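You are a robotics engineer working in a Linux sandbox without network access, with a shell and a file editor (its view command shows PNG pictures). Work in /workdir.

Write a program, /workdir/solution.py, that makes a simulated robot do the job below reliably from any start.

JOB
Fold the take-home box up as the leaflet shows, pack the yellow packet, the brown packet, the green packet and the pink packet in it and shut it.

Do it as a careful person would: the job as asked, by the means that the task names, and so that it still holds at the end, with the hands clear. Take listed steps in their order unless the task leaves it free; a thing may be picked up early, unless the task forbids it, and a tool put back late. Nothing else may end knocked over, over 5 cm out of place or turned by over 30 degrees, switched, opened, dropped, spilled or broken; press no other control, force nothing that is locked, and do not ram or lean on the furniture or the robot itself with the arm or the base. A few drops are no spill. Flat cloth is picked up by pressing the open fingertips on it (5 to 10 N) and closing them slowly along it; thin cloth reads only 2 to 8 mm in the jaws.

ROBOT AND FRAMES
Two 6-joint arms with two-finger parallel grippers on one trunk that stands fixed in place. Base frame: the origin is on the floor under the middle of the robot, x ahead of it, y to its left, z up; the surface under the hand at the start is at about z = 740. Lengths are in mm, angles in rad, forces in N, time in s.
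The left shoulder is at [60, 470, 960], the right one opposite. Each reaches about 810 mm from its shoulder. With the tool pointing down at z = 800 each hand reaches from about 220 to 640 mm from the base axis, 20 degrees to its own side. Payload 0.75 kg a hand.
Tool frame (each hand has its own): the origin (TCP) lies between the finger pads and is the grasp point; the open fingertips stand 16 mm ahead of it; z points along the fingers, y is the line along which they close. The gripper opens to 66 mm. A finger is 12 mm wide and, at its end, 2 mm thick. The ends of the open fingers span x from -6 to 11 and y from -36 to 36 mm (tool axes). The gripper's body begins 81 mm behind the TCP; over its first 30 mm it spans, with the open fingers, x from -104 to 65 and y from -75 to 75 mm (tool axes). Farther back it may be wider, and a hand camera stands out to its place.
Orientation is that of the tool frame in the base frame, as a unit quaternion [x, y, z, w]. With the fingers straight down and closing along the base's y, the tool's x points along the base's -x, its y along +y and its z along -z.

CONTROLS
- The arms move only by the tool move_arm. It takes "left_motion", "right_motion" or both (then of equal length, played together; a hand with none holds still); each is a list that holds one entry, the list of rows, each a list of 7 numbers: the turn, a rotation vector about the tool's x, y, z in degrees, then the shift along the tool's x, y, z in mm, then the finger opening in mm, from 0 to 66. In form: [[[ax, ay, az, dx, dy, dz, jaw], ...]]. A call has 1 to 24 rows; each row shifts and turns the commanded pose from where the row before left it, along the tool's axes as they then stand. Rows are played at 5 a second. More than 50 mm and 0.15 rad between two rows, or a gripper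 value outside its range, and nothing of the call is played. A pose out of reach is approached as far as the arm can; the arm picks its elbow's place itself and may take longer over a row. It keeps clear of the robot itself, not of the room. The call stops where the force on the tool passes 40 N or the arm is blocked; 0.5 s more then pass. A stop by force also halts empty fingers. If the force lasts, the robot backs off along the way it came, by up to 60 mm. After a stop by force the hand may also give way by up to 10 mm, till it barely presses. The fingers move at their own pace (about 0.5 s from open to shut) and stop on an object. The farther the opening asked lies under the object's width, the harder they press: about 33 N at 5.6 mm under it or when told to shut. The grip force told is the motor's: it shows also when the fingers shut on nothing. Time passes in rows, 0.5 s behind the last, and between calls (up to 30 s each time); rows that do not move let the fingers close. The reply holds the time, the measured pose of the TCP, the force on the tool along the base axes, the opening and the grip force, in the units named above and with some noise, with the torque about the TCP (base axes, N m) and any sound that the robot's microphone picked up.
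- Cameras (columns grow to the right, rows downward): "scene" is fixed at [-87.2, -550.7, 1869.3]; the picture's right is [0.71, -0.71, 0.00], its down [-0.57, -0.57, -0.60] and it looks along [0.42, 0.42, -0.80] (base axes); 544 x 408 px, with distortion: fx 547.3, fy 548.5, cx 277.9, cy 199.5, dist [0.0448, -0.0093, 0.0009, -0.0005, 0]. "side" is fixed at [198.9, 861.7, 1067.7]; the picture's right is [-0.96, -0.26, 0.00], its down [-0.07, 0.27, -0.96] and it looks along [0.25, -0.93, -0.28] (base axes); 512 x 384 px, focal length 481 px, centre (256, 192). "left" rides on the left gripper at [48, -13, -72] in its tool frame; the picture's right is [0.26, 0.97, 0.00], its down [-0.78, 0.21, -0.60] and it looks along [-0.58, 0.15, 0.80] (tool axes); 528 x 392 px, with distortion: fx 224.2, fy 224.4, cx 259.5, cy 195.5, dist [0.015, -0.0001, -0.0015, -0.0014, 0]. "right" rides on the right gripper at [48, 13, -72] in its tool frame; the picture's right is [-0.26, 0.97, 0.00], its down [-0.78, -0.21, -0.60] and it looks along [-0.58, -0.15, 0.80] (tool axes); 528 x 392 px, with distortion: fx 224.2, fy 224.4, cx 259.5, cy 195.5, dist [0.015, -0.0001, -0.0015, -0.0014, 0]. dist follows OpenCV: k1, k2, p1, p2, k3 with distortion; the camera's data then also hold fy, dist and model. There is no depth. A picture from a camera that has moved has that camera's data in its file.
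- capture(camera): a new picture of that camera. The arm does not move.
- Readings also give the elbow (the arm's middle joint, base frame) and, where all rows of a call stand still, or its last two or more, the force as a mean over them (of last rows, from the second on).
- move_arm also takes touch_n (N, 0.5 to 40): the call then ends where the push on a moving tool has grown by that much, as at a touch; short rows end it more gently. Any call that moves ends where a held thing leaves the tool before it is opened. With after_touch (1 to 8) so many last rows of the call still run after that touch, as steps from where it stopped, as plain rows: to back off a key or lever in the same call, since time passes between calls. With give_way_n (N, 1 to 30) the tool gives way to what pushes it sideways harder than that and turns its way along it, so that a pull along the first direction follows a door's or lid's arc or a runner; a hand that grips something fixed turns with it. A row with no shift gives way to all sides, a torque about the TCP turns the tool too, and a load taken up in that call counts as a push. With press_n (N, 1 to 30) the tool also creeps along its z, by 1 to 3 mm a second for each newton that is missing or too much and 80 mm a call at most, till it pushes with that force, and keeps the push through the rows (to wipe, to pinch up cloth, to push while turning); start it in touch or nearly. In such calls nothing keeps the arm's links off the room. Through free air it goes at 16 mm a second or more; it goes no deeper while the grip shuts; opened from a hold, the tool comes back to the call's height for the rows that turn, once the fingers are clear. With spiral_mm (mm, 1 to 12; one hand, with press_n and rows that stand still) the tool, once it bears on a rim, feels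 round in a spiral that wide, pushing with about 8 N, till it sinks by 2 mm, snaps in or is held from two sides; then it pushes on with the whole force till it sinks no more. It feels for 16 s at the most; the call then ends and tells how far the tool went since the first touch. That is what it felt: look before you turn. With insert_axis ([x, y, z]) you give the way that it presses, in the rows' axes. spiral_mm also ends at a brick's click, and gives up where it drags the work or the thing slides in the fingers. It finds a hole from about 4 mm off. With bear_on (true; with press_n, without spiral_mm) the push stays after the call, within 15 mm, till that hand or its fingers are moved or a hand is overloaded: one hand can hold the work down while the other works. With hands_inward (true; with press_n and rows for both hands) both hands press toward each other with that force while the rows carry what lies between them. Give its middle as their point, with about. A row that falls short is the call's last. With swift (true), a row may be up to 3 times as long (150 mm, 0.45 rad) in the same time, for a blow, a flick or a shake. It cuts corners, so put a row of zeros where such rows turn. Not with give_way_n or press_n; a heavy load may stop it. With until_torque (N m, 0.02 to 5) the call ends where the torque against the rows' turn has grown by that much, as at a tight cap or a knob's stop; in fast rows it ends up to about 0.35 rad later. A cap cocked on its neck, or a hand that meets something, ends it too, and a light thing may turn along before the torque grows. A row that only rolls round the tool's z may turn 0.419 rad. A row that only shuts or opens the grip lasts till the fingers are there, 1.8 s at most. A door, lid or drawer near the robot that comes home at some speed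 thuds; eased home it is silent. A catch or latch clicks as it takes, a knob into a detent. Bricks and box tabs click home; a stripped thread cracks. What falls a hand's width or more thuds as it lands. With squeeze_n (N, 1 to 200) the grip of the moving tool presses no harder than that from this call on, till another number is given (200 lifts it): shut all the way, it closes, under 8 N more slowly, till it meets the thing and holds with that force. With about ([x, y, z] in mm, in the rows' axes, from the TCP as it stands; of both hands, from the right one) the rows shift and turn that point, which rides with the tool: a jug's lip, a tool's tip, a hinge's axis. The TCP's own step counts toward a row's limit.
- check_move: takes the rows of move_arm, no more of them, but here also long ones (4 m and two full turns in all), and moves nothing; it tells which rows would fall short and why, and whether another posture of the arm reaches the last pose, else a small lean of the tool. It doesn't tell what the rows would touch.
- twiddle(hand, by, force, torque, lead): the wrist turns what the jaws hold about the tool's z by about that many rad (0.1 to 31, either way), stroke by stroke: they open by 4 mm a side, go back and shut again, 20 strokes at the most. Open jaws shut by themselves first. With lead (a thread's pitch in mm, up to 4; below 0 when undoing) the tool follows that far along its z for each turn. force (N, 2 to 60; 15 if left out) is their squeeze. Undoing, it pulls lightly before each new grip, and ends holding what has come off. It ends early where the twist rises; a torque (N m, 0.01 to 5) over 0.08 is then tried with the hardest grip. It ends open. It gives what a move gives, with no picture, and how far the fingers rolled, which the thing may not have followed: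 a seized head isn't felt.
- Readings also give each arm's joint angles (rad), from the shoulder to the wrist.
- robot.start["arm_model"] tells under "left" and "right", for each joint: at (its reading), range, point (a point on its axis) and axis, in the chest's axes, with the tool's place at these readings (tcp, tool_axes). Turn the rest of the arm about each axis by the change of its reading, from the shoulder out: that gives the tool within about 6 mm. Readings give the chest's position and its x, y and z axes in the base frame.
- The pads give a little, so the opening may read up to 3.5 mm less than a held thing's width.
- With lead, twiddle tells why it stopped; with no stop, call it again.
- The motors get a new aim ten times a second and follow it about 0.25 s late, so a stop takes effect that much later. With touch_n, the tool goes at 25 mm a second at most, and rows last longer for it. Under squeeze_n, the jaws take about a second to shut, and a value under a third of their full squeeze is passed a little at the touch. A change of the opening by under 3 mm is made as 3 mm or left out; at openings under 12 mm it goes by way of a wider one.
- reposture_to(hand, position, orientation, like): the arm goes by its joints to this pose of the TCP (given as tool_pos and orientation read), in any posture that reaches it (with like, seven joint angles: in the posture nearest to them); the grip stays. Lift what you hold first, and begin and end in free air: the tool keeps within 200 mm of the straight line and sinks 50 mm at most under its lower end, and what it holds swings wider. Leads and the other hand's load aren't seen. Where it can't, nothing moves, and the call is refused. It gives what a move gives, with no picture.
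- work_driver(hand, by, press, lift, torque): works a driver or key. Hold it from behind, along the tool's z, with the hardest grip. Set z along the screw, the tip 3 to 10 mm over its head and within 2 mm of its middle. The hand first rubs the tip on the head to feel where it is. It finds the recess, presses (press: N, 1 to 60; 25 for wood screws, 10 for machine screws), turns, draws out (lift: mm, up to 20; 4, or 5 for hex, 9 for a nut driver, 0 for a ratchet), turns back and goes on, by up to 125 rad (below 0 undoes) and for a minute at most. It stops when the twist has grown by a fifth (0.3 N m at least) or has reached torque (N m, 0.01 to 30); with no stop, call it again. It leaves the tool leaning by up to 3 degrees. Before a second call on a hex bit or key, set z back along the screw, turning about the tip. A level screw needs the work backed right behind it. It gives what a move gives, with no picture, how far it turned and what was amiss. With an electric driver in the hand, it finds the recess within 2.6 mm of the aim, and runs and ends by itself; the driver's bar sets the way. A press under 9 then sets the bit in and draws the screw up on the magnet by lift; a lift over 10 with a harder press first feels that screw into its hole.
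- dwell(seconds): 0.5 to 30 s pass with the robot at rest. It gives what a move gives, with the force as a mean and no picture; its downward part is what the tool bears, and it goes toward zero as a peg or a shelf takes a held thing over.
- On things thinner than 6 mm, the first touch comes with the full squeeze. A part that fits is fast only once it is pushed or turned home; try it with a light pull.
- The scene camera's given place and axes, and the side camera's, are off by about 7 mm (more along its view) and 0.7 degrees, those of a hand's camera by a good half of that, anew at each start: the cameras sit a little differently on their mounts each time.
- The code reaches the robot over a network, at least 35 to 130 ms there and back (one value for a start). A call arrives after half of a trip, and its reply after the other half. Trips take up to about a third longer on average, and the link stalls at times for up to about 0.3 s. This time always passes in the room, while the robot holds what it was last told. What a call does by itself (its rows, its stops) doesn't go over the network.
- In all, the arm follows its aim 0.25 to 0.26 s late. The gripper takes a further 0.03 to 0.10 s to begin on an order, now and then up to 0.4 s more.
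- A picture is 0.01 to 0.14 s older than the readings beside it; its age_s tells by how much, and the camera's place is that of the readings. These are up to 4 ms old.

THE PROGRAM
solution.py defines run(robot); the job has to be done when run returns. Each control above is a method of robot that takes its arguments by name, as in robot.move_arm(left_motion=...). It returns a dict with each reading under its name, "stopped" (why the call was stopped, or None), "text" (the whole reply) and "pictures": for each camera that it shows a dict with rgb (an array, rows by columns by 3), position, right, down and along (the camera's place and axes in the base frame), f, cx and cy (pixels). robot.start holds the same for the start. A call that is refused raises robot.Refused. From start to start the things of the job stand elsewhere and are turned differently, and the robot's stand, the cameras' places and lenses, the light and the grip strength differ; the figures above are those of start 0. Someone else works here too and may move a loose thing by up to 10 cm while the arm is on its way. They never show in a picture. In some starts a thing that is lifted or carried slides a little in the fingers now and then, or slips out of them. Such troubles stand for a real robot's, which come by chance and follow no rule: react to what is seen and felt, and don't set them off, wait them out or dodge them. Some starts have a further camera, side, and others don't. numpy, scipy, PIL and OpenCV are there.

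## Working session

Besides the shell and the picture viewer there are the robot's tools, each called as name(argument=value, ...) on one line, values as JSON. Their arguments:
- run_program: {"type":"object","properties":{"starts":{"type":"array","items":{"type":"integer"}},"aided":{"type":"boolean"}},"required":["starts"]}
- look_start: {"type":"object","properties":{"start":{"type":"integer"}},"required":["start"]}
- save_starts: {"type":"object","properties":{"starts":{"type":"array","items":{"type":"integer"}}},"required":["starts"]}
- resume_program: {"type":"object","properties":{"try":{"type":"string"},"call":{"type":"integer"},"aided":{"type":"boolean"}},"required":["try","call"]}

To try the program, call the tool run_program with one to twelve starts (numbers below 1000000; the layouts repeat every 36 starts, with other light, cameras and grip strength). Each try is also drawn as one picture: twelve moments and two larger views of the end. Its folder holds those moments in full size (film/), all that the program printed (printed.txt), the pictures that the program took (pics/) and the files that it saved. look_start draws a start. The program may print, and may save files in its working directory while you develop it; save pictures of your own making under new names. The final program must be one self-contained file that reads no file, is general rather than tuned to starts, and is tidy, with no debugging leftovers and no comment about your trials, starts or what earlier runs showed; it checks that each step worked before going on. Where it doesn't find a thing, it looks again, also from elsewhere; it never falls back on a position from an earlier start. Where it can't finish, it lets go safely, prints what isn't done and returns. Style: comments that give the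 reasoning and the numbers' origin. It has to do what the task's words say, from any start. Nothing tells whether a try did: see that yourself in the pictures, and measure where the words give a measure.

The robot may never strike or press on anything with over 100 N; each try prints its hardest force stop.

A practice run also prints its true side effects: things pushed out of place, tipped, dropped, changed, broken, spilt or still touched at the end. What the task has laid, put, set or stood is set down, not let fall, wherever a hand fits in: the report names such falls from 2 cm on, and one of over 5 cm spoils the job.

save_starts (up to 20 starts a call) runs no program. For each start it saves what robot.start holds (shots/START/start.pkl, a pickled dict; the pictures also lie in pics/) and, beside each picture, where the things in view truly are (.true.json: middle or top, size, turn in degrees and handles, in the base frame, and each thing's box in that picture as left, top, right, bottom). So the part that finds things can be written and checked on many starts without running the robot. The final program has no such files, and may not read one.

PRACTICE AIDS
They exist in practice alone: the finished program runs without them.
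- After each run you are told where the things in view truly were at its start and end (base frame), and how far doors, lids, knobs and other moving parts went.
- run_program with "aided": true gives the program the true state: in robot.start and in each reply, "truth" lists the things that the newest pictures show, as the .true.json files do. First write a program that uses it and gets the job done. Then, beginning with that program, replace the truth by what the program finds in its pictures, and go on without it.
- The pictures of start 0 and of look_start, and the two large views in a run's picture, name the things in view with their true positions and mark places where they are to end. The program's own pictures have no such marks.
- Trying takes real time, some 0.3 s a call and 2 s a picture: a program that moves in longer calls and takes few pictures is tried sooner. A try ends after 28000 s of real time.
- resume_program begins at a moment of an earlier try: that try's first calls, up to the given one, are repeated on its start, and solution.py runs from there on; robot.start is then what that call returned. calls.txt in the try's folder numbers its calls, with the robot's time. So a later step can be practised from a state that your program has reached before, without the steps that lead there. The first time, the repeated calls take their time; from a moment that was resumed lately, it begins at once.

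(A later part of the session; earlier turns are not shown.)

View /workdir/v/m.png

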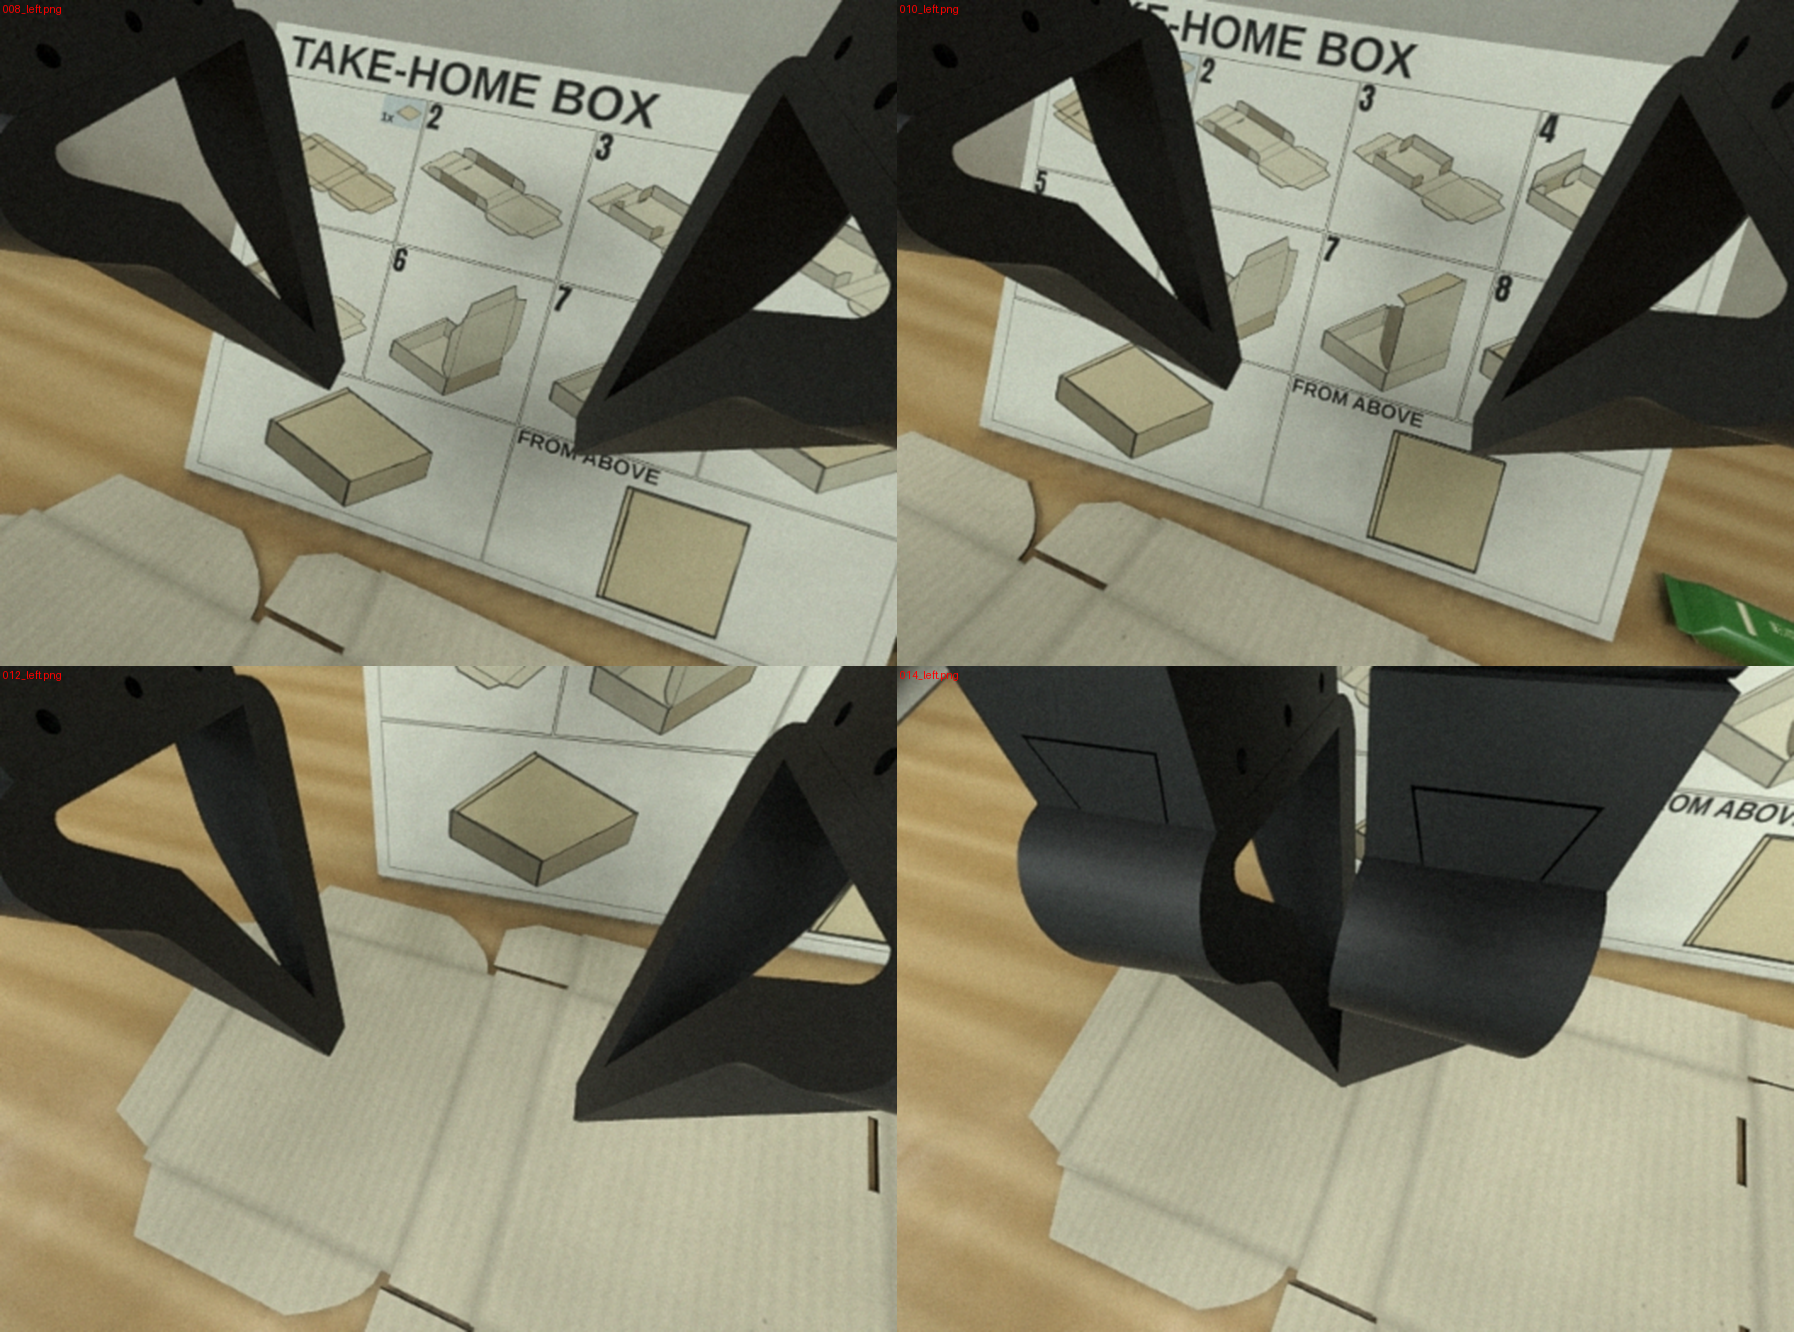

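```bash
cd /workdir; python3 - <<'E'
import json,pickle,numpy as np,collections
acc=collections.defaultdict(list)
for s in range(36):
    T={}
    for c in ['scene','left','right','side']:
        for x in json.load(open(f'shots/{s}/pics/000_{c}.true.json'))['things']: T[x['name']]=x
    b=T['take-home box']
    # refine yaw from symmetric parts
    ys=[];ws=[]
    for a,bb in [('left side','right side'),('left front ear','right front ear'),('left back ear','right back ear')]:
        if 'take-home box '+a in T and 'take-home box '+bb in T:
            for k in ['centre','pivot']:
                d=np.subtract(T['take-home box '+bb][k],T['take-home box '+a][k]); ys.append(np.arctan2(d[1],d[0]))
    y=np.mean(ys); R=np.array([[np.cos(y),-np.sin(y),0],[np.sin(y),np.cos(y),0],[0,0,1]])
    c=np.array(b['centre']);c[2]=740
    for n,x in T.items():
        if 'take-home' in n:
            for k in ['centre','pivot','top']:
                if k in x: acc[n,k].append(R.T@(np.array(x[k])-c))
            if 'handles' in x: acc[n,'h'].append(R.T@(np.array(x['handles'][0])-c))
    L=T.get('leaflet')
    print(s,b['foot_top_z'],b['centre'],round(np.degrees(y),1), L and (L['centre'],L['yaw'],L['size'],(R.T@(np.array(L['centre'])-c)).round(0)), [n for n in T if 'take-home' not in n and n not in('packet','leaflet')])
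for k,v in sorted(acc.items()): print(k,len(v),np.mean(v,0).round(1),np.std(v,0).round(1))
E
```

```text
0 [740.0, 743.0] [434.0, 80.0, 741.0] -2.7 None []
1 [740.0, 743.0] [487.0, 174.0, 742.0] 21.7 None []
2 [740.0, 743.0] [465.0, 201.0, 741.0] 8.5 None []
3 [740.0, 743.0] [365.0, 58.0, 742.0] -2.3 None []
4 [740.0, 743.0] [410.0, 18.0, 741.0] -12.7 None []
5 [740.0, 743.0] [420.0, 38.0, 741.0] -19.0 None []
6 [740.0, 743.0] [509.0, 229.0, 742.0] nan None []
7 [740.0, 743.0] [417.0, 167.0, 742.0] -12.0 None []
8 [740.0, 743.0] [418.0, 69.0, 742.0] 12.2 None []
9 [740.0, 743.0] [374.0, 64.0, 741.0] 9.4 None []
10 [740.0, 743.0] [476.0, 150.0, 741.0] 2.3 None []
11 [740.0, 743.0] [337.0, 132.0, 742.0] 0.9 None []
12 [740.0, 743.0] [405.0, 101.0, 742.0] -3.5 None []
13 [740.0, 743.0] [482.0, 165.0, 741.0] 10.8 None []
14 [740.0, 743.0] [355.0, 68.0, 741.0] -25.5 None []
15 [740.0, 743.0] [430.0, 148.0, 741.0] 24.9 None []
16 [740.0, 743.0] [445.0, 35.0, 741.0] -2.5 None []
17 [740.0, 743.0] [421.0, 106.0, 741.0] -12.4 None []
18 [740.0, 743.0] [384.0, -4.0, 741.0] -4.5 None []
19 [740.0, 743.0] [405.0, 61.0, 742.0] 6.5 None []
20 [740.0, 743.0] [392.0, 44.0, 741.0] 3.9 None []
21 [740.0, 743.0] [380.0, 170.0, 742.0] 8.4 None []
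22 [740.0, 743.0] [427.0, 50.0, 741.0] -12.5 None []
23 [740.0, 743.0] [448.0, 146.0, 742.0] -13.7 None []
24 [740.0, 743.0] [459.0, 154.0, 742.0] 18.8 None []
25 [740.0, 743.0] [497.0, 193.0, 741.0] 5.6 None []
26 [740.0, 743.0] [354.0, 75.0, 741.0] 5.2 None []
27 [740.0, 743.0] [489.0, 206.0, 741.0] nan None []
28 [740.0, 743.0] [422.0, 109.0, 741.0] 15.9 None []
29 [740.0, 743.0] [417.0, 67.0, 741.0] -11.1 None []
30 [740.0, 743.0] [422.0, 157.0, 741.0] 18.8 None []
31 [740.0, 743.0] [483.0, 201.0, 742.0] -11.7 None []
32 [740.0, 743.0] [367.0, 197.0, 741.0] 21.7 None []
33 [740.0, 743.0] [395.0, 68.0, 741.0] 6.6 None []
34 [740.0, 743.0] [447.0, 12.0, 742.0] -1.4 None []
35 [740.0, 743.0] [390.0, 108.0, 741.0] 30.2 None []
('take-home box', 'centre') 36 [nan nan 1.4] [nan nan 0.5]
('take-home box back wall', 'centre') 36 [nan nan 1.4] [nan nan 0.5]
('take-home box back wall', 'pivot') 36 [nan nan 1.4] [nan nan 0.5]
('take-home box front wall', 'centre') 36 [nan nan 1.4] [nan nan 0.5]
('take-home box front wall', 'pivot') 36 [nan nan 1.4] [nan nan 0.5]
('take-home box inner wall', 'centre') 34 [nan nan 1.4] [nan nan 0.5]
('take-home box inner wall', 'h') 34 [nan nan 1.4] [nan nan 0.5]
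('take-home box inner wall', 'pivot') 34 [nan nan 1.4] [nan nan 0.5]
('take-home box inside', 'top') 36 [nan nan  3.] [nan nan  0.]
('take-home box left back ear', 'centre') 36 [nan nan 1.4] [nan nan 0.5]
('take-home box left back ear', 'h') 36 [nan nan 1.4] [nan nan 0.5]
('take-home box left back ear', 'pivot') 36 [nan nan 1.4] [nan nan 0.5]
('take-home box left front ear', 'centre') 35 [nan nan 1.4] [nan nan 0.5]
('take-home box left front ear', 'h') 35 [nan nan 1.4] [nan nan 0.5]
('take-home box left front ear', 'pivot') 35 [nan nan 1.4] [nan nan 0.5]
('take-home box left lid wing', 'centre') 21 [nan nan  1.] [nan nan  0.]
('take-home box left lid wing', 'h') 21 [nan nan  1.] [nan nan  0.]
('take-home box left lid wing', 'pivot') 21 [nan nan  1.] [nan nan  0.]
('take-home box left side', 'centre') 36 [nan nan 1.4] [nan nan 0.5]
('take-home box left side', 'pivot') 36 [nan nan 1.4] [nan nan 0.5]
('take-home box lid', 'centre') 13 [-2.000e-01  2.114e+02  1.000e+00] [0.5 0.4 0. ]
('take-home box lid', 'pivot') 13 [-1.000e-01  1.298e+02  1.000e+00] [0.5 0.3 0. ]
('take-home box right back ear', 'centre') 19 [112.8 107.7   1.4] [0.5 0.3 0.5]
('take-home box right back ear', 'h') 19 [108.7 125.9   1.4] [0.5 0.4 0.5]
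('take-home box right back ear', 'pivot') 19 [113.7  83.2   1.4] [0.5 0.3 0.5]
('take-home box right front ear', 'centre') 21 [ 112.9 -110.2    1.3] [0.4 0.4 0.5]
('take-home box right front ear', 'h') 21 [ 108.8 -131.     1.4] [0.4 0.5 0.5]
('take-home box right front ear', 'pivot') 21 [113.7 -83.    1.3] [0.3 0.4 0.5]
('take-home box right side', 'centre') 33 [1.132e+02 1.000e-01 1.400e+00] [0.3 0.3 0.5]
('take-home box right side', 'pivot') 33 [91.5  0.1  1.4] [0.4 0.4 0.5]
('take-home box wall top', 'centre') 36 [nan nan 1.4] [nan nan 0.5]
('take-home box wall top', 'pivot') 36 [nan nan 1.4] [nan nan 0.5]
numpy/_core/fromnumeric.py:3860: RuntimeWarning: Mean of empty slice.
  return _methods._mean(a, axis=axis, dtype=dtype,
numpy/_core/_methods.py:144: RuntimeWarning: invalid value encountered in scalar divide
  ret = ret.dtype.type(ret / rcount)
```

```bash
cd /workdir; cat > truthutil.py <<'E'
import json,pickle,numpy as np
def things(s):
    T={};P=[]
    for c in ['scene','left','right','side']:
        for x in json.load(open(f'shots/{s}/pics/000_{c}.true.json'))['things']:
            if x['name']=='packet':
                if not any(p['centre']==x['centre'] for p in P): P.append(x)
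            else: T[x['name']]=x
    return T,P
def boxpose(T):
    b=T['take-home box']; ys=[]
    for a,bb in [('left side','right side'),('left front ear','right front ear'),('left back ear','right back ear')]:
        if 'take-home box '+a in T and 'take-home box '+bb in T:
            for k in ['centre','pivot']:
                d=np.subtract(T['take-home box '+bb][k],T['take-home box '+a][k]); ys.append(np.arctan2(d[1],d[0]))
    y=np.mean(ys) if ys else np.radians(b['yaw'])
    return np.array([b['centre'][0],b['centre'][1],y])
E
python3 - <<'E'
from truthutil import *
import collections
acc=collections.defaultdict(list)
for s in range(36):
    T,P=things(s); x0,y0,y=boxpose(T)
    R=np.array([[np.cos(y),-np.sin(y),0],[np.sin(y),np.cos(y),0],[0,0,1]]);c=np.array([x0,y0,740])
    for n,x in T.items():
        if 'take-home' in n:
            for k in ['centre','pivot','top']:
                if k in x: acc[n,k].append(R.T@(np.array(x[k])-c))
            if 'handles' in x: acc[n,'h'].append(R.T@(np.array(x['handles'][0])-c))
for k,v in sorted(acc.items()): print(k[0][14:],k[1],len(v),np.mean(v,0).round(1).tolist())
import cv2
def proj(c,P):
    d=P-c['position']; x=d@c['right']/(d@c['along']); y=d@c['down']/(d@c['along'])
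    if 'dist' in c:
        k1,k2,p1,p2,k3=c['dist']; r=x*x+y*y; g=1+k1*r+k2*r*r
        x,y=x*g+2*p1*x*y+p2*(r+2*x*x),y*g+p1*(r+2*y*y)+2*p2*x*y
    return np.stack([c['cx']+c['f']*x,c['cy']+c.get('fy',c['f'])*y],-1)
# average of scene rectifications, aligned by homography ECC
S=2.5
U,V=np.meshgrid(np.arange(-160,160,1/S),np.arange(-210,360,1/S),indexing='ij')
out=[]
for s in [13,1,10,15,20,21,24,30,33,27,14,2,28,8,34]:
    T,P=things(s); x0,y0,y=boxpose(T); c=pickle.load(open(f'shots/{s}/start.pkl','rb'))['pictures']['scene']
    Pw=np.stack([x0+U*np.cos(y)-V*np.sin(y),y0+U*np.sin(y)+V*np.cos(y),U*0+743],-1)
    m=proj(c,Pw).astype(np.float32)
    out.append(cv2.remap(c['rgb'],m[...,0],m[...,1],cv2.INTER_CUBIC))
pickle.dump(out,open('v/rect.pkl','wb'))
cv2.imwrite('v/m.png',np.vstack([out[0],out[7]])[...,::-1])
E
```

```text
 centre 36 [0.0, 0.0, 1.4]
back wall centre 36 [-0.0, 108.3, 1.4]
back wall pivot 36 [-0.0, 86.7, 1.4]
front wall centre 36 [0.0, -108.2, 1.4]
front wall pivot 36 [0.0, -86.4, 1.4]
inner wall centre 34 [0.0, -157.5, 1.4]
inner wall h 34 [-0.0, -170.5, 1.4]
inner wall pivot 34 [-0.1, -136.3, 1.4]
inside top 36 [0.0, 1.9, 3.0]
left back ear centre 36 [-112.8, 107.7, 1.4]
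left back ear h 36 [-104.1, 125.8, 1.4]
left back ear pivot 36 [-113.7, 83.3, 1.4]
left front ear centre 35 [-113.0, -110.2, 1.4]
left front ear h 35 [-104.1, -131.0, 1.4]
left front ear pivot 35 [-113.8, -83.1, 1.4]
left lid wing centre 21 [-103.4, 214.3, 1.0]
left lid wing h 21 [-113.9, 223.6, 1.0]
left lid wing pivot 21 [-86.8, 211.5, 1.0]
left side centre 36 [-113.2, 0.2, 1.4]
left side pivot 36 [-91.5, 0.1, 1.4]
lid centre 13 [-0.2, 211.4, 1.0]
lid pivot 13 [-0.1, 129.8, 1.0]
right back ear centre 19 [112.8, 107.7, 1.4]
right back ear h 19 [108.7, 125.9, 1.4]
right back ear pivot 19 [113.7, 83.2, 1.4]
right front ear centre 21 [112.9, -110.2, 1.3]
right front ear h 21 [108.8, -131.0, 1.4]
right front ear pivot 21 [113.7, -83.0, 1.3]
right side centre 33 [113.2, 0.1, 1.4]
right side pivot 33 [91.5, 0.1, 1.4]
wall top centre 36 [0.1, -133.1, 1.4]
wall top pivot 36 [0.1, -129.4, 1.4]
```

View /workdir/v/m.png

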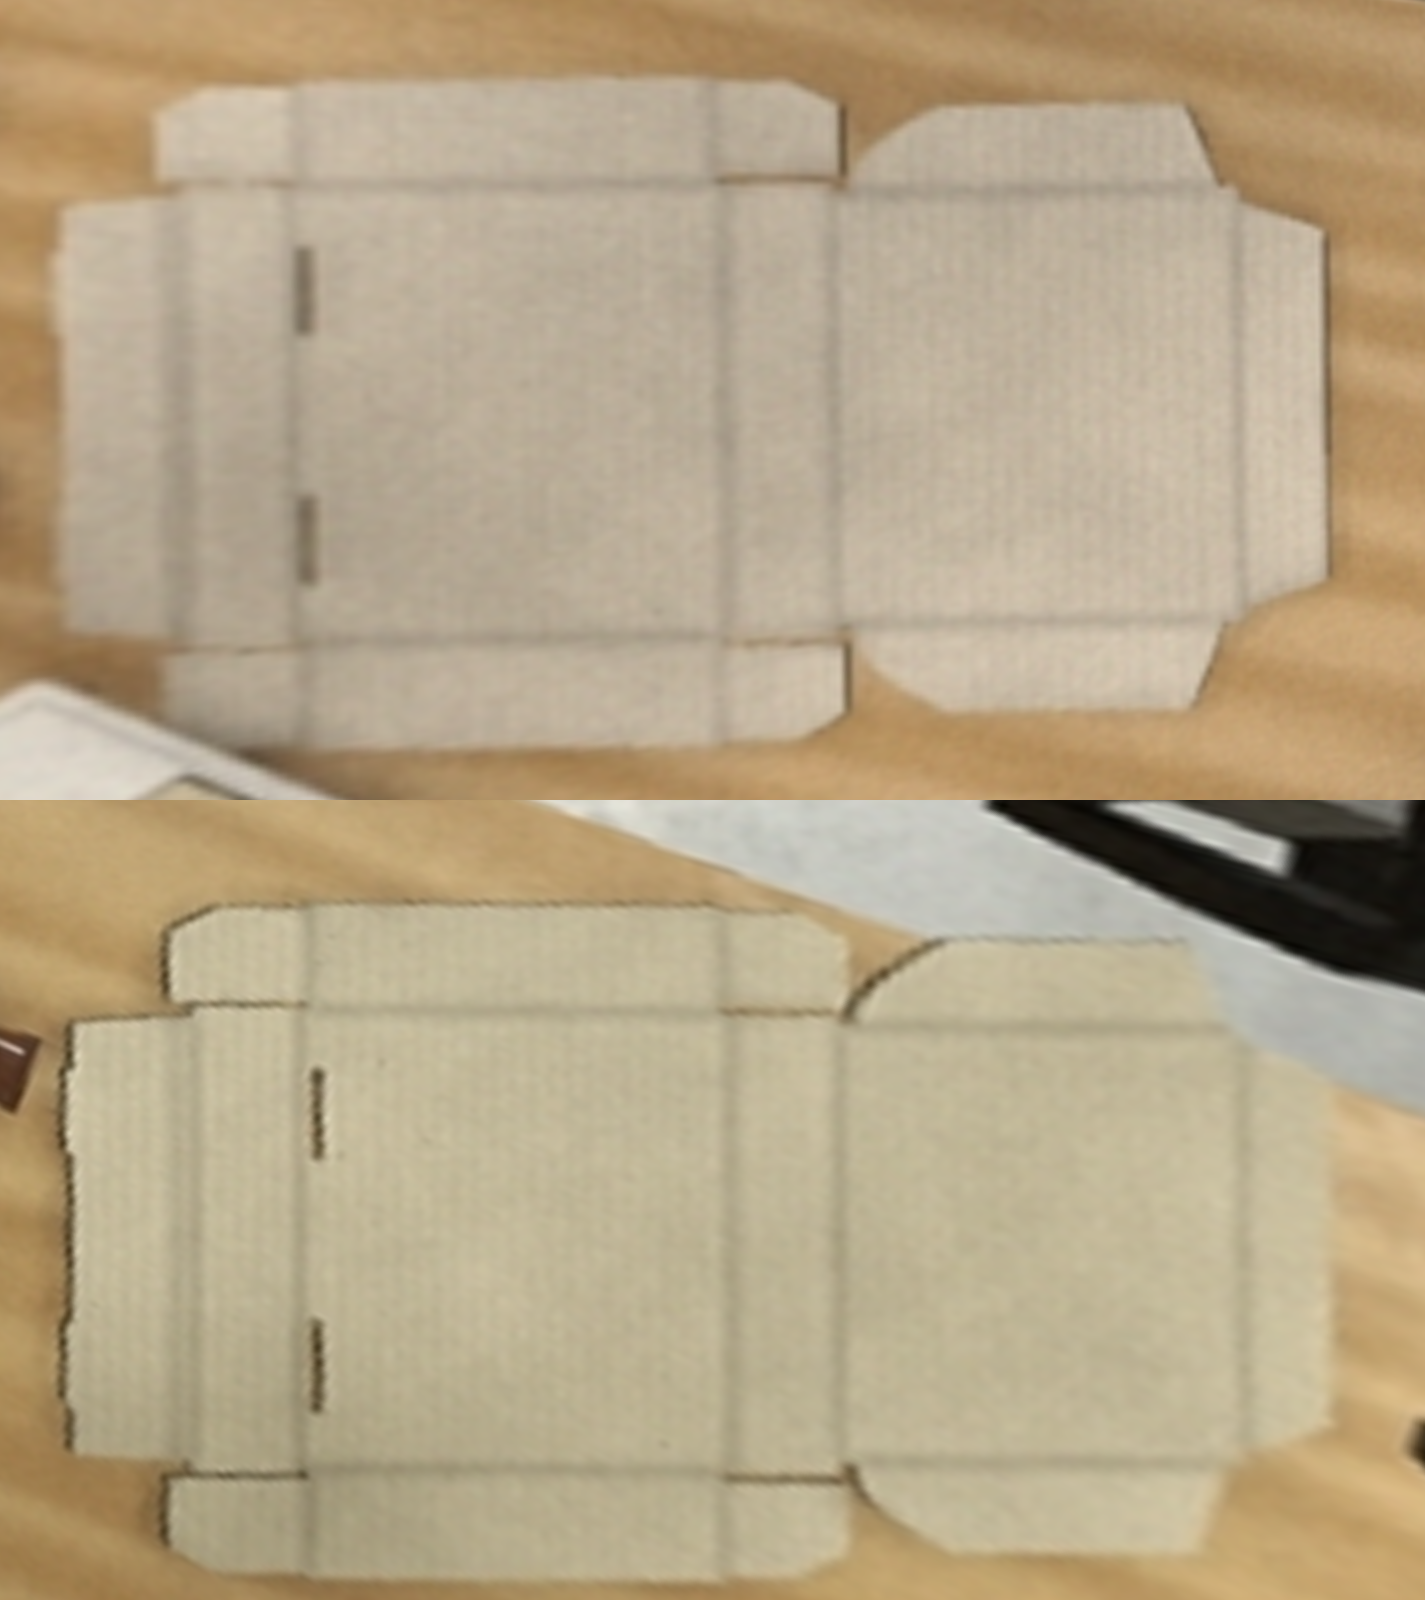

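```bash
cd /workdir; mkdir -p dev; cat > dev/kin.py <<'E'
import numpy as np
from scipy.spatial.transform import Rotation as Rot
JOINTS=[0,1,3,4,5,6]
def rot(v):
    v=np.asarray(v,float); a=np.sqrt(v@v)
    if a<1e-12: return np.eye(3)
    x,y,z=v/a; K=np.array([[0,-z,y],[z,0,-x],[-y,x,0]])
    return np.eye(3)+np.sin(a)*K+(1-np.cos(a))*K@K
def logrot(R): return Rot.from_matrix(R).as_rotvec()
def unit(v): v=np.asarray(v,float); return v/np.linalg.norm(v)
class Kin:
    def __init__(s,m,chest):
        s.q0=np.array(m['at'])[JOINTS]; s.ax=np.array([unit(m['axis'][j]) for j in JOINTS]); s.pt=np.array(m['point'])[JOINTS]+chest
        s.rng=np.array(m['range'])[JOINTS]; s.p0=np.array(m['tcp'])+chest; s.R0=Rot.from_matrix(np.array(m['tool_axes']).T).as_matrix()
    def chain(s,q):
        R=np.eye(3);t=np.zeros(3);A=[];P=[]
        for j in range(6):
            A.append(R@s.ax[j]);P.append(R@s.pt[j]+t)
            Rj=rot(s.ax[j]*(q[j]-s.q0[j])); t=t+R@(s.pt[j]-Rj@s.pt[j]); R=R@Rj
        return R@s.p0+t,R@s.R0,np.array(A),np.array(P)
    def fk(s,q): return s.chain(q)[:2]
    def jac(s,q):
        p,R,A,P=s.chain(q); return np.vstack([np.cross(A,p-P).T,A.T])
    def ik(s,p,R,q,n=40):
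        q=np.array(q,float)
        for i in range(n):
            p1,R1,A,P=s.chain(q); e=np.r_[p-p1,200*logrot(R@R1.T)]
            if e@e<1e-4: break
            J=np.vstack([np.cross(A,p1-P).T,200*A.T])
            d=np.linalg.solve(J.T@J+np.eye(6)*(4+0.05*(e@e)),J.T@e)
            q=np.clip(q+d,s.rng[:,0]+.01,s.rng[:,1]-.01)
        return q,np.sqrt(e@e)
E
cat > dev/e1.py <<'E'
import pickle
def pose(r,h): return np.array(r[h+'_tool_pos'],float), Rot.from_quat(r[h+'_orientation']).as_matrix()
DOWN=np.diag([-1.,1,-1])
def run(robot):
    r=robot.start; rng=np.random.default_rng(1)
    K={h:Kin(r['arm_model'][h],np.array([0,0,960.])) for h in('left','right')}
    cmd={h:pose(r,h) for h in K}; qc={h:np.array(r[h+'_joint angles'])[JOINTS] for h in K}
    log=[]
    b=[t for t in r['truth'] if t['name']=='take-home box'][0]; c=np.array(b['centre'])
    def goq(h,q,jaw,pic):
        p0,R0=cmd[h]; p1,R1=K[h].fk(q)
        rv=logrot(R0.T@R1); n=int(max(1,np.ceil(np.linalg.norm(p1-p0)/35),np.ceil(np.linalg.norm(rv)/.12)))
        out=[];R=R0
        for i in range(n):
            out.append([float(x) for x in [*np.degrees(rv/n),*(R.T@(p1-p0)/n),jaw]]); R=R@rot(rv/n)
        out+=[[0,0,0,0,0,0,jaw]]*2
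        r=robot.move_arm(**{h+'_motion':[out[:24]]}); cmd[h]=(p1,R1); qc[h]=q
        e=dict(h=h,qc=q,r={k:v for k,v in r.items() if k not in('truth','pictures')})
        if pic: e['pic']=robot.capture(camera=h)['pictures'][h]
        log.append(e)
        if r['stopped'] or 'reach' in r['text']: print(r['text'])
    for h in K:
        o='right' if h=='left' else 'left'
        sg=1 if h=='left' else -1
        q,e=K[o].ik(np.array([330,-sg*400,1020.]),DOWN,qc[o]); goq(o,q,66,False)
        n=0
        while n<16:
            p=np.array([c[0]-30,c[1]+sg*40,870])+rng.uniform(-1,1,3)*[70,90,60]
            az=np.arctan2(p[1]-sg*470,p[0]-60)
            R=rot([0,0,az+rng.uniform(-.4,.4)])@rot([0,-rng.uniform(0,.6),0])@DOWN@rot([0,0,rng.uniform(-1,1)])
            q,e=K[h].ik(p,R,qc[h])
            if e>.1 or q[2]<.4: continue
            goq(h,q,66,True); n+=1
            if n%2==0:
                for k in range(2): goq(h,q+rng.normal(0,.012,6),66,False)
    pickle.dump(dict(log=log,start={k:v for k,v in robot.start.items() if k!='pictures'}),open('log.pkl','wb'))
E
cat dev/kin.py dev/e1.py > solution.py
```

```text
(no output)
```

run_program(starts=[3,18,20], aided=true)

```text
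start 3: the program ran to its end; ended at 120 s after 98 calls; force stops 0; side effects: none; picture: runs/004_start3/film.png
truly, at the start (base frame, mm): take-home box middle [365.0, 58.0, 742.0], turned -2.0 degrees; packet middle [273.0, -216.0, 752.0], turned -79.0 degrees; take-home box inside top [365.0, 60.0, 743.0], turned -2.0 degrees; packet middle [385.0, -184.0, 752.0], turned -80.0 degrees; packet middle [472.0, -220.0, 752.0], turned -82.0 degrees; packet middle [602.0, -143.0, 752.0], turned 8.0 degrees; take-home box back wall middle [369.0, 166.0, 742.0], turned to -0.1 degrees (shut 90.0, open 0.0); take-home box left side middle [252.0, 63.0, 742.0], turned to -0.0 degrees (shut 90.0, open 0.0); take-home box left back ear middle [256.0, 170.0, 742.0], turned to 0.0 degrees (shut 90.0, open 0.0); take-home box right side middle [478.0, 54.0, 742.0], turned to -0.0 degrees (shut 90.0, open 0.0); take-home box front wall middle [361.0, -50.0, 742.0], turned to -0.0 degrees (shut 90.0, open 0.0); take-home box right back ear middle [482.0, 161.0, 742.0], turned to 0.0 degrees (shut 90.0, open 0.0); take-home box wall top middle [360.0, -75.0, 742.0], turned to 0.0 degrees (shut 90.0, open 0.0); take-home box left front ear middle [248.0, -48.0, 742.0], turned to -0.0 degrees (shut 90.0, open 0.0); take-home box lid middle [373.0, 269.0, 741.0], turned to 0.1 degrees (shut 90.0, open 0.0); take-home box inner wall middle [359.0, -99.0, 742.0], turned to 0.0 degrees (shut 90.0, open 0.0)
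truly, at the end (base frame, mm): take-home box middle [365.0, 58.0, 742.0], turned -2.0 degrees; packet middle [273.0, -216.0, 752.0], turned -79.0 degrees; take-home box inside top [365.0, 60.0, 743.0], turned -2.0 degrees; packet middle [385.0, -184.0, 752.0], turned -80.0 degrees; packet middle [472.0, -220.0, 752.0], turned -82.0 degrees; packet middle [602.0, -143.0, 752.0], turned 8.0 degrees; take-home box front wall middle [361.0, -50.0, 742.0], turned to -0.0 degrees (shut 90.0, open 0.0); take-home box wall top middle [360.0, -75.0, 742.0], turned to 0.0 degrees (shut 90.0, open 0.0); take-home box left side middle [252.0, 63.0, 742.0], turned to -0.0 degrees (shut 90.0, open 0.0); take-home box left front ear middle [248.0, -48.0, 742.0], turned to -0.0 degrees (shut 90.0, open 0.0); take-home box inner wall middle [359.0, -99.0, 742.0], turned to 0.0 degrees (shut 90.0, open 0.0); take-home box right side middle [478.0, 54.0, 742.0], turned to -0.0 degrees (shut 90.0, open 0.0); take-home box right front ear middle [474.0, -56.0, 742.0], turned to -0.0 degrees (shut 90.0, open 0.0); take-home box back wall middle [369.0, 166.0, 742.0], turned to -0.1 degrees (shut 90.0, open 0.0); take-home box left back ear middle [256.0, 170.0, 742.0], turned to 0.0 degrees (shut 90.0, open 0.0); take-home box right back ear middle [482.0, 161.0, 742.0], turned to 0.0 degrees (shut 90.0, open 0.0)
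truly, parts that move: take-home box back wall turns from 90 (shut) to 0 (open) degrees: -0.1 at the start, -0.1 to -0.1 on the way, -0.1 at the end; take-home box left side turns from 90 (shut) to 0 (open) degrees: -0 at the start, -0 to -0 on the way, -0 at the end; take-home box left back ear turns from 90 (shut) to 0 (open) degrees: 0 at the start, 0 to 0 on the way, 0 at the end; take-home box right side turns from 90 (shut) to 0 (open) degrees: -0 at the start, -0 to -0 on the way, -0 at the end; take-home box front wall turns from 90 (shut) to 0 (open) degrees: -0 at the start, -0 to -0 on the way, -0 at the end; take-home box right back ear turns from 90 (shut) to 0 (open) degrees: 0 at the start, 0 to 0 on the way, 0 at the end; take-home box wall top turns from 90 (shut) to 0 (open) degrees: 0 at the start, 0 to 0 on the way, 0 at the end; take-home box left front ear turns from 90 (shut) to 0 (open) degrees: -0 at the start, -0 to -0 on the way, -0 at the end

start 18: the program ran to its end; ended at 128 s after 98 calls; force stops 0; side effects: none; picture: runs/004_start18/film.png
truly, at the start (base frame, mm): take-home box middle [384.0, -4.0, 741.0], turned -4.0 degrees; packet middle [295.0, -275.0, 752.0], turned -87.0 degrees; take-home box inside top [384.0, -2.0, 743.0], turned -4.0 degrees; packet middle [611.0, -213.0, 752.0], turned 65.0 degrees; packet middle [407.0, -200.0, 754.0], turned 147.0 degrees; packet middle [518.0, -262.0, 752.0], turned -101.0 degrees; take-home box back wall middle [392.0, 104.0, 741.0], turned to 0.0 degrees (shut 90.0, open 0.0); take-home box left back ear middle [279.0, 112.0, 741.0], turned to 0.0 degrees (shut 90.0, open 0.0); take-home box left side middle [271.0, 5.0, 741.0], turned to 0.0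 degrees (shut 90.0, open 0.0); take-home box lid middle [400.0, 207.0, 741.0], turned to 0.0 degrees (shut 90.0, open 0.0); take-home box right back ear middle [504.0, 95.0, 741.0], turned to 0.0 degrees (shut 90.0, open 0.0); take-home box left lid wing middle [297.0, 217.0, 741.0], turned to 0.0 degrees (shut 90.0, open 0.0); take-home box inner wall middle [372.0, -161.0, 741.0], turned to -0.0 degrees (shut 90.0, open 0.0); take-home box right side middle [497.0, -13.0, 741.0], turned to 0.0 degrees (shut 90.0, open 0.0); take-home box front wall middle [376.0, -112.0, 741.0], turned to -0.0 degrees (shut 90.0, open 0.0); take-home box wall top middle [374.0, -137.0, 741.0], turned to -0.0 degrees (shut 90.0, open 0.0)
truly, at the end (base frame, mm): take-home box middle [384.0, -4.0, 741.0], turned -4.0 degrees; packet middle [295.0, -275.0, 752.0], turned -87.0 degrees; take-home box inside top [384.0, -2.0, 743.0], turned -4.0 degrees; packet middle [611.0, -213.0, 752.0], turned 65.0 degrees; packet middle [407.0, -200.0, 754.0], turned 147.0 degrees; packet middle [518.0, -262.0, 752.0], turned -101.0 degrees; take-home box left side middle [271.0, 5.0, 741.0], turned to 0.0 degrees (shut 90.0, open 0.0); take-home box front wall middle [376.0, -112.0, 741.0], turned to -0.0 degrees (shut 90.0, open 0.0); take-home box left front ear middle [263.0, -105.0, 741.0], turned to -0.0 degrees (shut 90.0, open 0.0); take-home box wall top middle [374.0, -137.0, 741.0], turned to -0.0 degrees (shut 90.0, open 0.0); take-home box back wall middle [392.0, 104.0, 741.0], turned to 0.0 degrees (shut 90.0, open 0.0); take-home box inner wall middle [372.0, -161.0, 741.0], turned to -0.0 degrees (shut 90.0, open 0.0); take-home box left back ear middle [279.0, 112.0, 741.0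], turned to 0.0 degrees (shut 90.0, open 0.0); take-home box right side middle [497.0, -13.0, 741.0], turned to 0.0 degrees (shut 90.0, open 0.0); take-home box right front ear middle [488.0, -123.0, 741.0], turned to -0.0 degrees (shut 90.0, open 0.0); take-home box right back ear middle [504.0, 95.0, 741.0], turned to 0.0 degrees (shut 90.0, open 0.0)
truly, parts that move: take-home box back wall turns from 90 (shut) to 0 (open) degrees: 0 at the start, 0 to 0 on the way, 0 at the end; take-home box left back ear turns from 90 (shut) to 0 (open) degrees: 0 at the start, 0 to 0 on the way, 0 at the end; take-home box left side turns from 90 (shut) to 0 (open) degrees: 0 at the start, 0 to 0 on the way, 0 at the end; take-home box lid turns from 90 (shut) to 0 (open) degrees: 0 at the start, 0 to 0 on the way, 0 at the end; take-home box right back ear turns from 90 (shut) to 0 (open) degrees: 0 at the start, 0 to 0 on the way, 0 at the end; take-home box left lid wing turns from 90 (shut) to 0 (open) degrees: 0 at the start, 0 to 0 on the way, 0 at the end; take-home box inner wall turns from 90 (shut) to 0 (open) degrees: -0 at the start, -0 to -0 on the way, -0 at the end; take-home box right side turns from 90 (shut) to 0 (open) degrees: 0 at the start, 0 to 0 on the way, 0 at the end

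start 20: the program ran to its end; ended at 121 s after 98 calls; force stops 0; side effects: none; picture: runs/004_start20/film.png
truly, at the start (base frame, mm): take-home box middle [392.0, 44.0, 741.0], turned 4.0 degrees; packet middle [287.0, -279.0, 752.0], turned 111.0 degrees; take-home box inside top [392.0, 46.0, 743.0], turned 4.0 degrees; packet middle [634.0, -286.0, 752.0], turned 125.0 degrees; packet middle [405.0, -251.0, 752.0], turned 139.0 degrees; packet middle [524.0, -243.0, 752.0], turned -102.0 degrees; take-home box left side middle [279.0, 36.0, 741.0], turned to 0.0 degrees (shut 90.0, open 0.0); take-home box back wall middle [385.0, 152.0, 741.0], turned to -0.0 degrees (shut 90.0, open 0.0); take-home box left back ear middle [272.0, 144.0, 741.0], turned to 0.0 degrees (shut 90.0, open 0.0); take-home box inner wall middle [403.0, -113.0, 741.0], turned to 0.0 degrees (shut 90.0, open 0.0); take-home box front wall middle [400.0, -64.0, 741.0], turned to -0.0 degrees (shut 90.0, open 0.0); take-home box left front ear middle [287.0, -74.0, 741.0], turned to -0.0 degrees (shut 90.0, open 0.0); take-home box right side middle [505.0, 52.0, 741.0], turned to 0.0 degrees (shut 90.0, open 0.0); take-home box wall top middle [401.0, -89.0, 741.0], turned to -0.0 degrees (shut 90.0, open 0.0); take-home box right back ear middle [498.0, 159.0, 741.0], turned to 0.0 degrees (shut 90.0, open 0.0); take-home box lid middle [378.0, 255.0, 741.0], turned to 0.0 degrees (shut 90.0, open 0.0)
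truly, at the end (base frame, mm): take-home box middle [392.0, 44.0, 741.0], turned 4.0 degrees; packet middle [287.0, -279.0, 752.0], turned 111.0 degrees; take-home box inside top [392.0, 46.0, 743.0], turned 4.0 degrees; packet middle [634.0, -286.0, 752.0], turned 125.0 degrees; packet middle [405.0, -251.0, 752.0], turned 139.0 degrees; packet middle [524.0, -243.0, 752.0], turned -102.0 degrees; take-home box front wall middle [400.0, -64.0, 741.0], turned to -0.0 degrees (shut 90.0, open 0.0); take-home box wall top middle [401.0, -89.0, 741.0], turned to -0.0 degrees (shut 90.0, open 0.0); take-home box left side middle [279.0, 36.0, 741.0], turned to 0.0 degrees (shut 90.0, open 0.0); take-home box left front ear middle [287.0, -74.0, 741.0], turned to -0.0 degrees (shut 90.0, open 0.0); take-home box inner wall middle [403.0, -113.0, 741.0], turned to 0.0 degrees (shut 90.0, open 0.0); take-home box right side middle [505.0, 52.0, 741.0], turned to 0.0 degrees (shut 90.0, open 0.0); take-home box right front ear middle [513.0, -58.0, 741.0], turned to -0.0 degrees (shut 90.0, open 0.0); take-home box back wall middle [385.0, 152.0, 741.0], turned to -0.0 degrees (shut 90.0, open 0.0); take-home box left back ear middle [272.0, 144.0, 741.0], turned to 0.0 degrees (shut 90.0, open 0.0); take-home box right back ear middle [498.0, 159.0, 741.0], turned to 0.0 degrees (shut 90.0, open 0.0)
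truly, parts that move: take-home box left side turns from 90 (shut) to 0 (open) degrees: 0 at the start, 0 to 0 on the way, 0 at the end; take-home box back wall turns from 90 (shut) to 0 (open) degrees: -0 at the start, -0 to -0 on the way, -0 at the end; take-home box left back ear turns from 90 (shut) to 0 (open) degrees: 0 at the start, 0 to 0 on the way, 0 at the end; take-home box inner wall turns from 90 (shut) to 0 (open) degrees: 0 at the start, 0 to 0 on the way, 0 at the end; take-home box front wall turns from 90 (shut) to 0 (open) degrees: -0 at the start, -0 to -0 on the way, -0 at the end; take-home box left front ear turns from 90 (shut) to 0 (open) degrees: -0 at the start, -0 to -0 on the way, -0 at the end; take-home box right side turns from 90 (shut) to 0 (open) degrees: 0 at the start, 0 to 0 on the way, 0 at the end; take-home box wall top turns from 90 (shut) to 0 (open) degrees: -0 at the start, -0 to -0 on the way, -0 at the end
```

```bash
cd /workdir; cat runs/004*/printed.txt | head; python3 - <<'E'
import sys; sys.path.insert(0,'dev')
from kin import *
import pickle
np.set_printoptions(suppress=True,linewidth=200,precision=3)
for s in [3,18,20]:
    D=pickle.load(open(f'runs/004_start{s}/log.pkl','rb'))
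    for h in ['left','right']:
        K=Kin(D['start']['arm_model'][h],np.array([0,0,960.]))
        qp=None;E=[];DQ=[];TAU=[];FK=[]
        for e in D['log']:
            if e['h']!=h: continue
            q=np.array(e['r'][h+'_joint angles'])[JOINTS]
            p,R=K.fk(q); FK.append(np.r_[p-e['r'][h+'_tool_pos'],np.degrees(logrot(R@Rot.from_quat(e['r'][h+'_orientation']).as_matrix().T))])
            if qp is not None:
                J=K.jac(q); J[:3]/=1000
                tau=J.T@np.r_[e['r'][h+'_force'],e['r'][h+'_ft_torque']]
                E.append((e['qc']-q)*1000);DQ.append((q-qp)*1000);TAU.append(tau)
                if s==3 and h=='left' and len(E)<17: print(DQ[-1].round(),E[-1].round(1),tau.round(2))
            qp=q
        E=np.array(E);DQ=np.array(DQ);TAU=np.array(TAU)
        print(s,h,'fk',np.mean(FK,0).round(2),np.std(FK,0).round(2))
        for j in range(6):
            a=DQ[:,j]>30;b=DQ[:,j]<-30
            print('  j',j,'+ %.1f±%.1f  - %.1f±%.1f'%(E[a,j].mean(),E[a,j].std(),E[b,j].mean(),E[b,j].std()),'kp',np.polyfit(E[:,j]/1000,TAU[:,j],1).round(2))
E
```

```text
[  -42.    84.  -259.   445.   -35. -1398.] [-3.7 12.4 -7.3 -1.6  2.9  0.8] [ 0.44  0.23  1.21 -0.07  0.62 -0.03]
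[-9.  0. -5.  2.  3.  0.] [-3.5 10.5 -8.1  3.6  0.4 -2.7] [ 0.38  0.27  1.37 -0.05  0.69 -0.01]
[-3.  0. -2.  2.  7.  0.] [-1.   9.3 -0.2 -8.9  8.4 12.9] [ 0.76 -0.62 -0.44  0.13 -0.1  -0.06]
[ -28.   61. -167. -313.  393. -373.] [-2.  14.5 -7.9 -4.1  1.5  0.2] [-0.29  1.05  1.92 -0.12  0.84 -0.  ]
[ 274.    0.   21. -162. -267.  640.] [ 2.8  4.9 -3.3  4.  -4.8 -1.6] [-0.25  0.26  0.23 -0.01  0.22  0.01]
[  9.   0. -14.   4.   0. -15.] [ 1.7 -1.3 -9.1  2.  -3.5 -1.3] [ 0.14  0.8   1.14  0.07  0.51 -0.01]
[-16.   0.   0.   3.   0.   3.] [ 1.6  4.  -0.6 -4.2 -3.6 10.9] [ 0.37  0.06  0.41  0.07  0.25 -0.03]
[ -73. -257.  363.   94.  155.  157.] [  0.7 -16.8   8.8   1.6  -1.1   9.7] [ 0.32  0.07 -1.41  0.02 -1.03 -0.03]
[ 199.  101. -163. -282. -310.  985.] [ 1.7 15.4 -7.3  0.8 -8.   1.2] [-0.43  0.31  1.62  0.04  0.97  0.01]
[ -2.   2.  -1.  -6. -13.   1.] [-0.  14.1 -3.  -5.  -8.3  2.6] [-0.18 -0.32  0.57  0.04  0.5   0.02]
[  0.   2.   0. -19.   6.  16.] [-1.9 14.3  2.8  6.   2.  -1.1] [-0.18 -0.55 -0.38 -0.04 -0.13  0.02]
[ -361.   112.  -101.   608.   110. -2103.] [-1.8 10.8 -4.6 -1.  -0.3 -3.8] [ 0.33  0.53  1.53 -0.07  0.76 -0.04]
[ -93. -203.  340.  -14. -198. 1571.] [  0.6 -18.5   5.2 -16.4  -5.2  23. ] [-0.02  0.02 -1.28  0.03 -0.61 -0.03]
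[-12.   0.  10. -18.  -7.  22.] [-1.7 -7.9  3.4 -6.1  1.8  6.4] [ 0.14  0.38 -0.05  0.03 -0.13 -0.02]
[14. -2.  0. 11.  4.  2.] [  4.2  -6.   -1.7 -10.6  -5.3  11.7] [-0.24  0.87  0.56  0.    0.19  0.07]
[ 340.   -1.   95. -449.  -58.  384.] [  1.2  -1.6  -0.2  13.8   2.6 -12.2] [ 0.2  -0.17 -0.76  0.02 -0.29  0.01]
3 left fk [-0.09  0.05 -0.06  0.    0.   -0.03] [0.27 0.24 0.33 0.06 0.06 0.07]
  j 0 + 2.8±1.6  - 0.0±3.6 kp [-32.4   0.1]
  j 1 + 13.2±2.8  - -16.5±3.9 kp [-5.43  0.21]
  j 2 + 5.3±3.4  - -7.7±2.5 kp [-158.52    0.06]
  j 3 + -2.4±2.6  - -1.6±8.8 kp [-0.38  0.02]
  j 4 + 2.8±3.6  - -1.1±4.0 kp [3.86 0.23]
  j 5 + 8.9±13.9  - -0.3±5.0 kp [-0.34  0.  ]
3 right fk [-0.    0.03  0.13  0.02 -0.   -0.01] [0.34 0.32 0.45 0.08 0.06 0.06]
  j 0 + -0.1±2.5  - -3.7±2.9 kp [-31.95   0.  ]
  j 1 + 6.1±6.5  - -29.2±7.7 kp [8.12 0.27]
  j 2 + 8.4±3.7  - 0.1±14.6 kp [-45.11   0.48]
  j 3 + 14.8±4.6  - 14.7±4.2 kp [-2.22  0.02]
  j 4 + -3.0±5.5  - -6.6±4.4 kp [15.12  0.3 ]
  j 5 + -2.6±3.5  - -9.9±6.1 kp [ 0.38 -0.01]
18 left fk [-0.02 -0.04 -0.   -0.01 -0.    0.01] [0.34 0.19 0.34 0.06 0.07 0.07]
  j 0 + -0.4±3.7  - -1.7±5.0 kp [-24.41  -0.07]
  j 1 + 11.3±2.8  - -16.3±4.4 kp [-4.36  0.14]
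  j 2 + -0.5±10.4  - -2.6±5.7 kp [-71.34   0.3 ]
  j 3 + 0.3±4.3  - 2.6±6.4 kp [ 0.78 -0.01]
  j 4 + 3.0±7.8  - -5.2±3.2 kp [-23.87   0.17]
  j 5 + -2.4±8.1  - -4.4±7.5 kp [-2.34 -0.01]
18 right fk [ 0.03 -0.08 -0.17 -0.02  0.02  0.  ] [0.27 0.36 0.38 0.07 0.06 0.07]
  j 0 + 1.3±2.0  - -3.1±2.0 kp [-16.23  -0.02]
  j 1 + 7.7±5.5  - -21.3±15.1 kp [10.66  0.48]
  j 2 + 4.2±4.5  - -12.9±10.7 kp [-96.1    0.01]
  j 3 + 11.1±2.8  - 17.0±11.3 kp [-5.61  0.06]
  j 4 + 2.0±8.1  - -6.0±4.5 kp [39.57  0.32]
  j 5 + -4.7±12.7  - -9.1±6.7 kp [-1.13  0.  ]
20 left fk [-0.02 -0.1  -0.12 -0.    0.01 -0.02] [0.33 0.21 0.35 0.06 0.06 0.07]
  j 0 + 5.7±2.1  - 0.6±4.7 kp [-7.78  0.07]
  j 1 + 15.0±4.1  - -15.7±4.8 kp [-3.17  0.12]
  j 2 + 2.4±5.0  - -10.2±5.7 kp [-88.9   -0.03]
  j 3 + -14.4±25.9  - -18.6±14.2 kp [-0.99  0.02]
  j 4 + 5.0±4.6  - -0.4±4.9 kp [-19.94   0.23]
  j 5 + 13.0±9.8  - 10.8±25.9 kp [0.3  0.01]
20 right fk [ 0.08  0.06 -0.01 -0.   -0.01 -0.01] [0.26 0.21 0.25 0.07 0.05 0.08]
  j 0 + 1.9±1.7  - -1.3±1.6 kp [-8.42  0.05]
  j 1 + 0.7±8.1  - -34.8±8.0 kp [18.78  0.56]
  j 2 + 9.8±3.6  - -0.2±14.4 kp [-59.71   0.75]
  j 3 + 9.8±3.4  - 10.1±4.1 kp [0.09 0.02]
  j 4 + -2.8±10.2  - -9.0±4.3 kp [35.33  0.52]
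  j 5 + -0.4±5.7  - -5.9±5.2 kp [-2.14 -0.  ]
```

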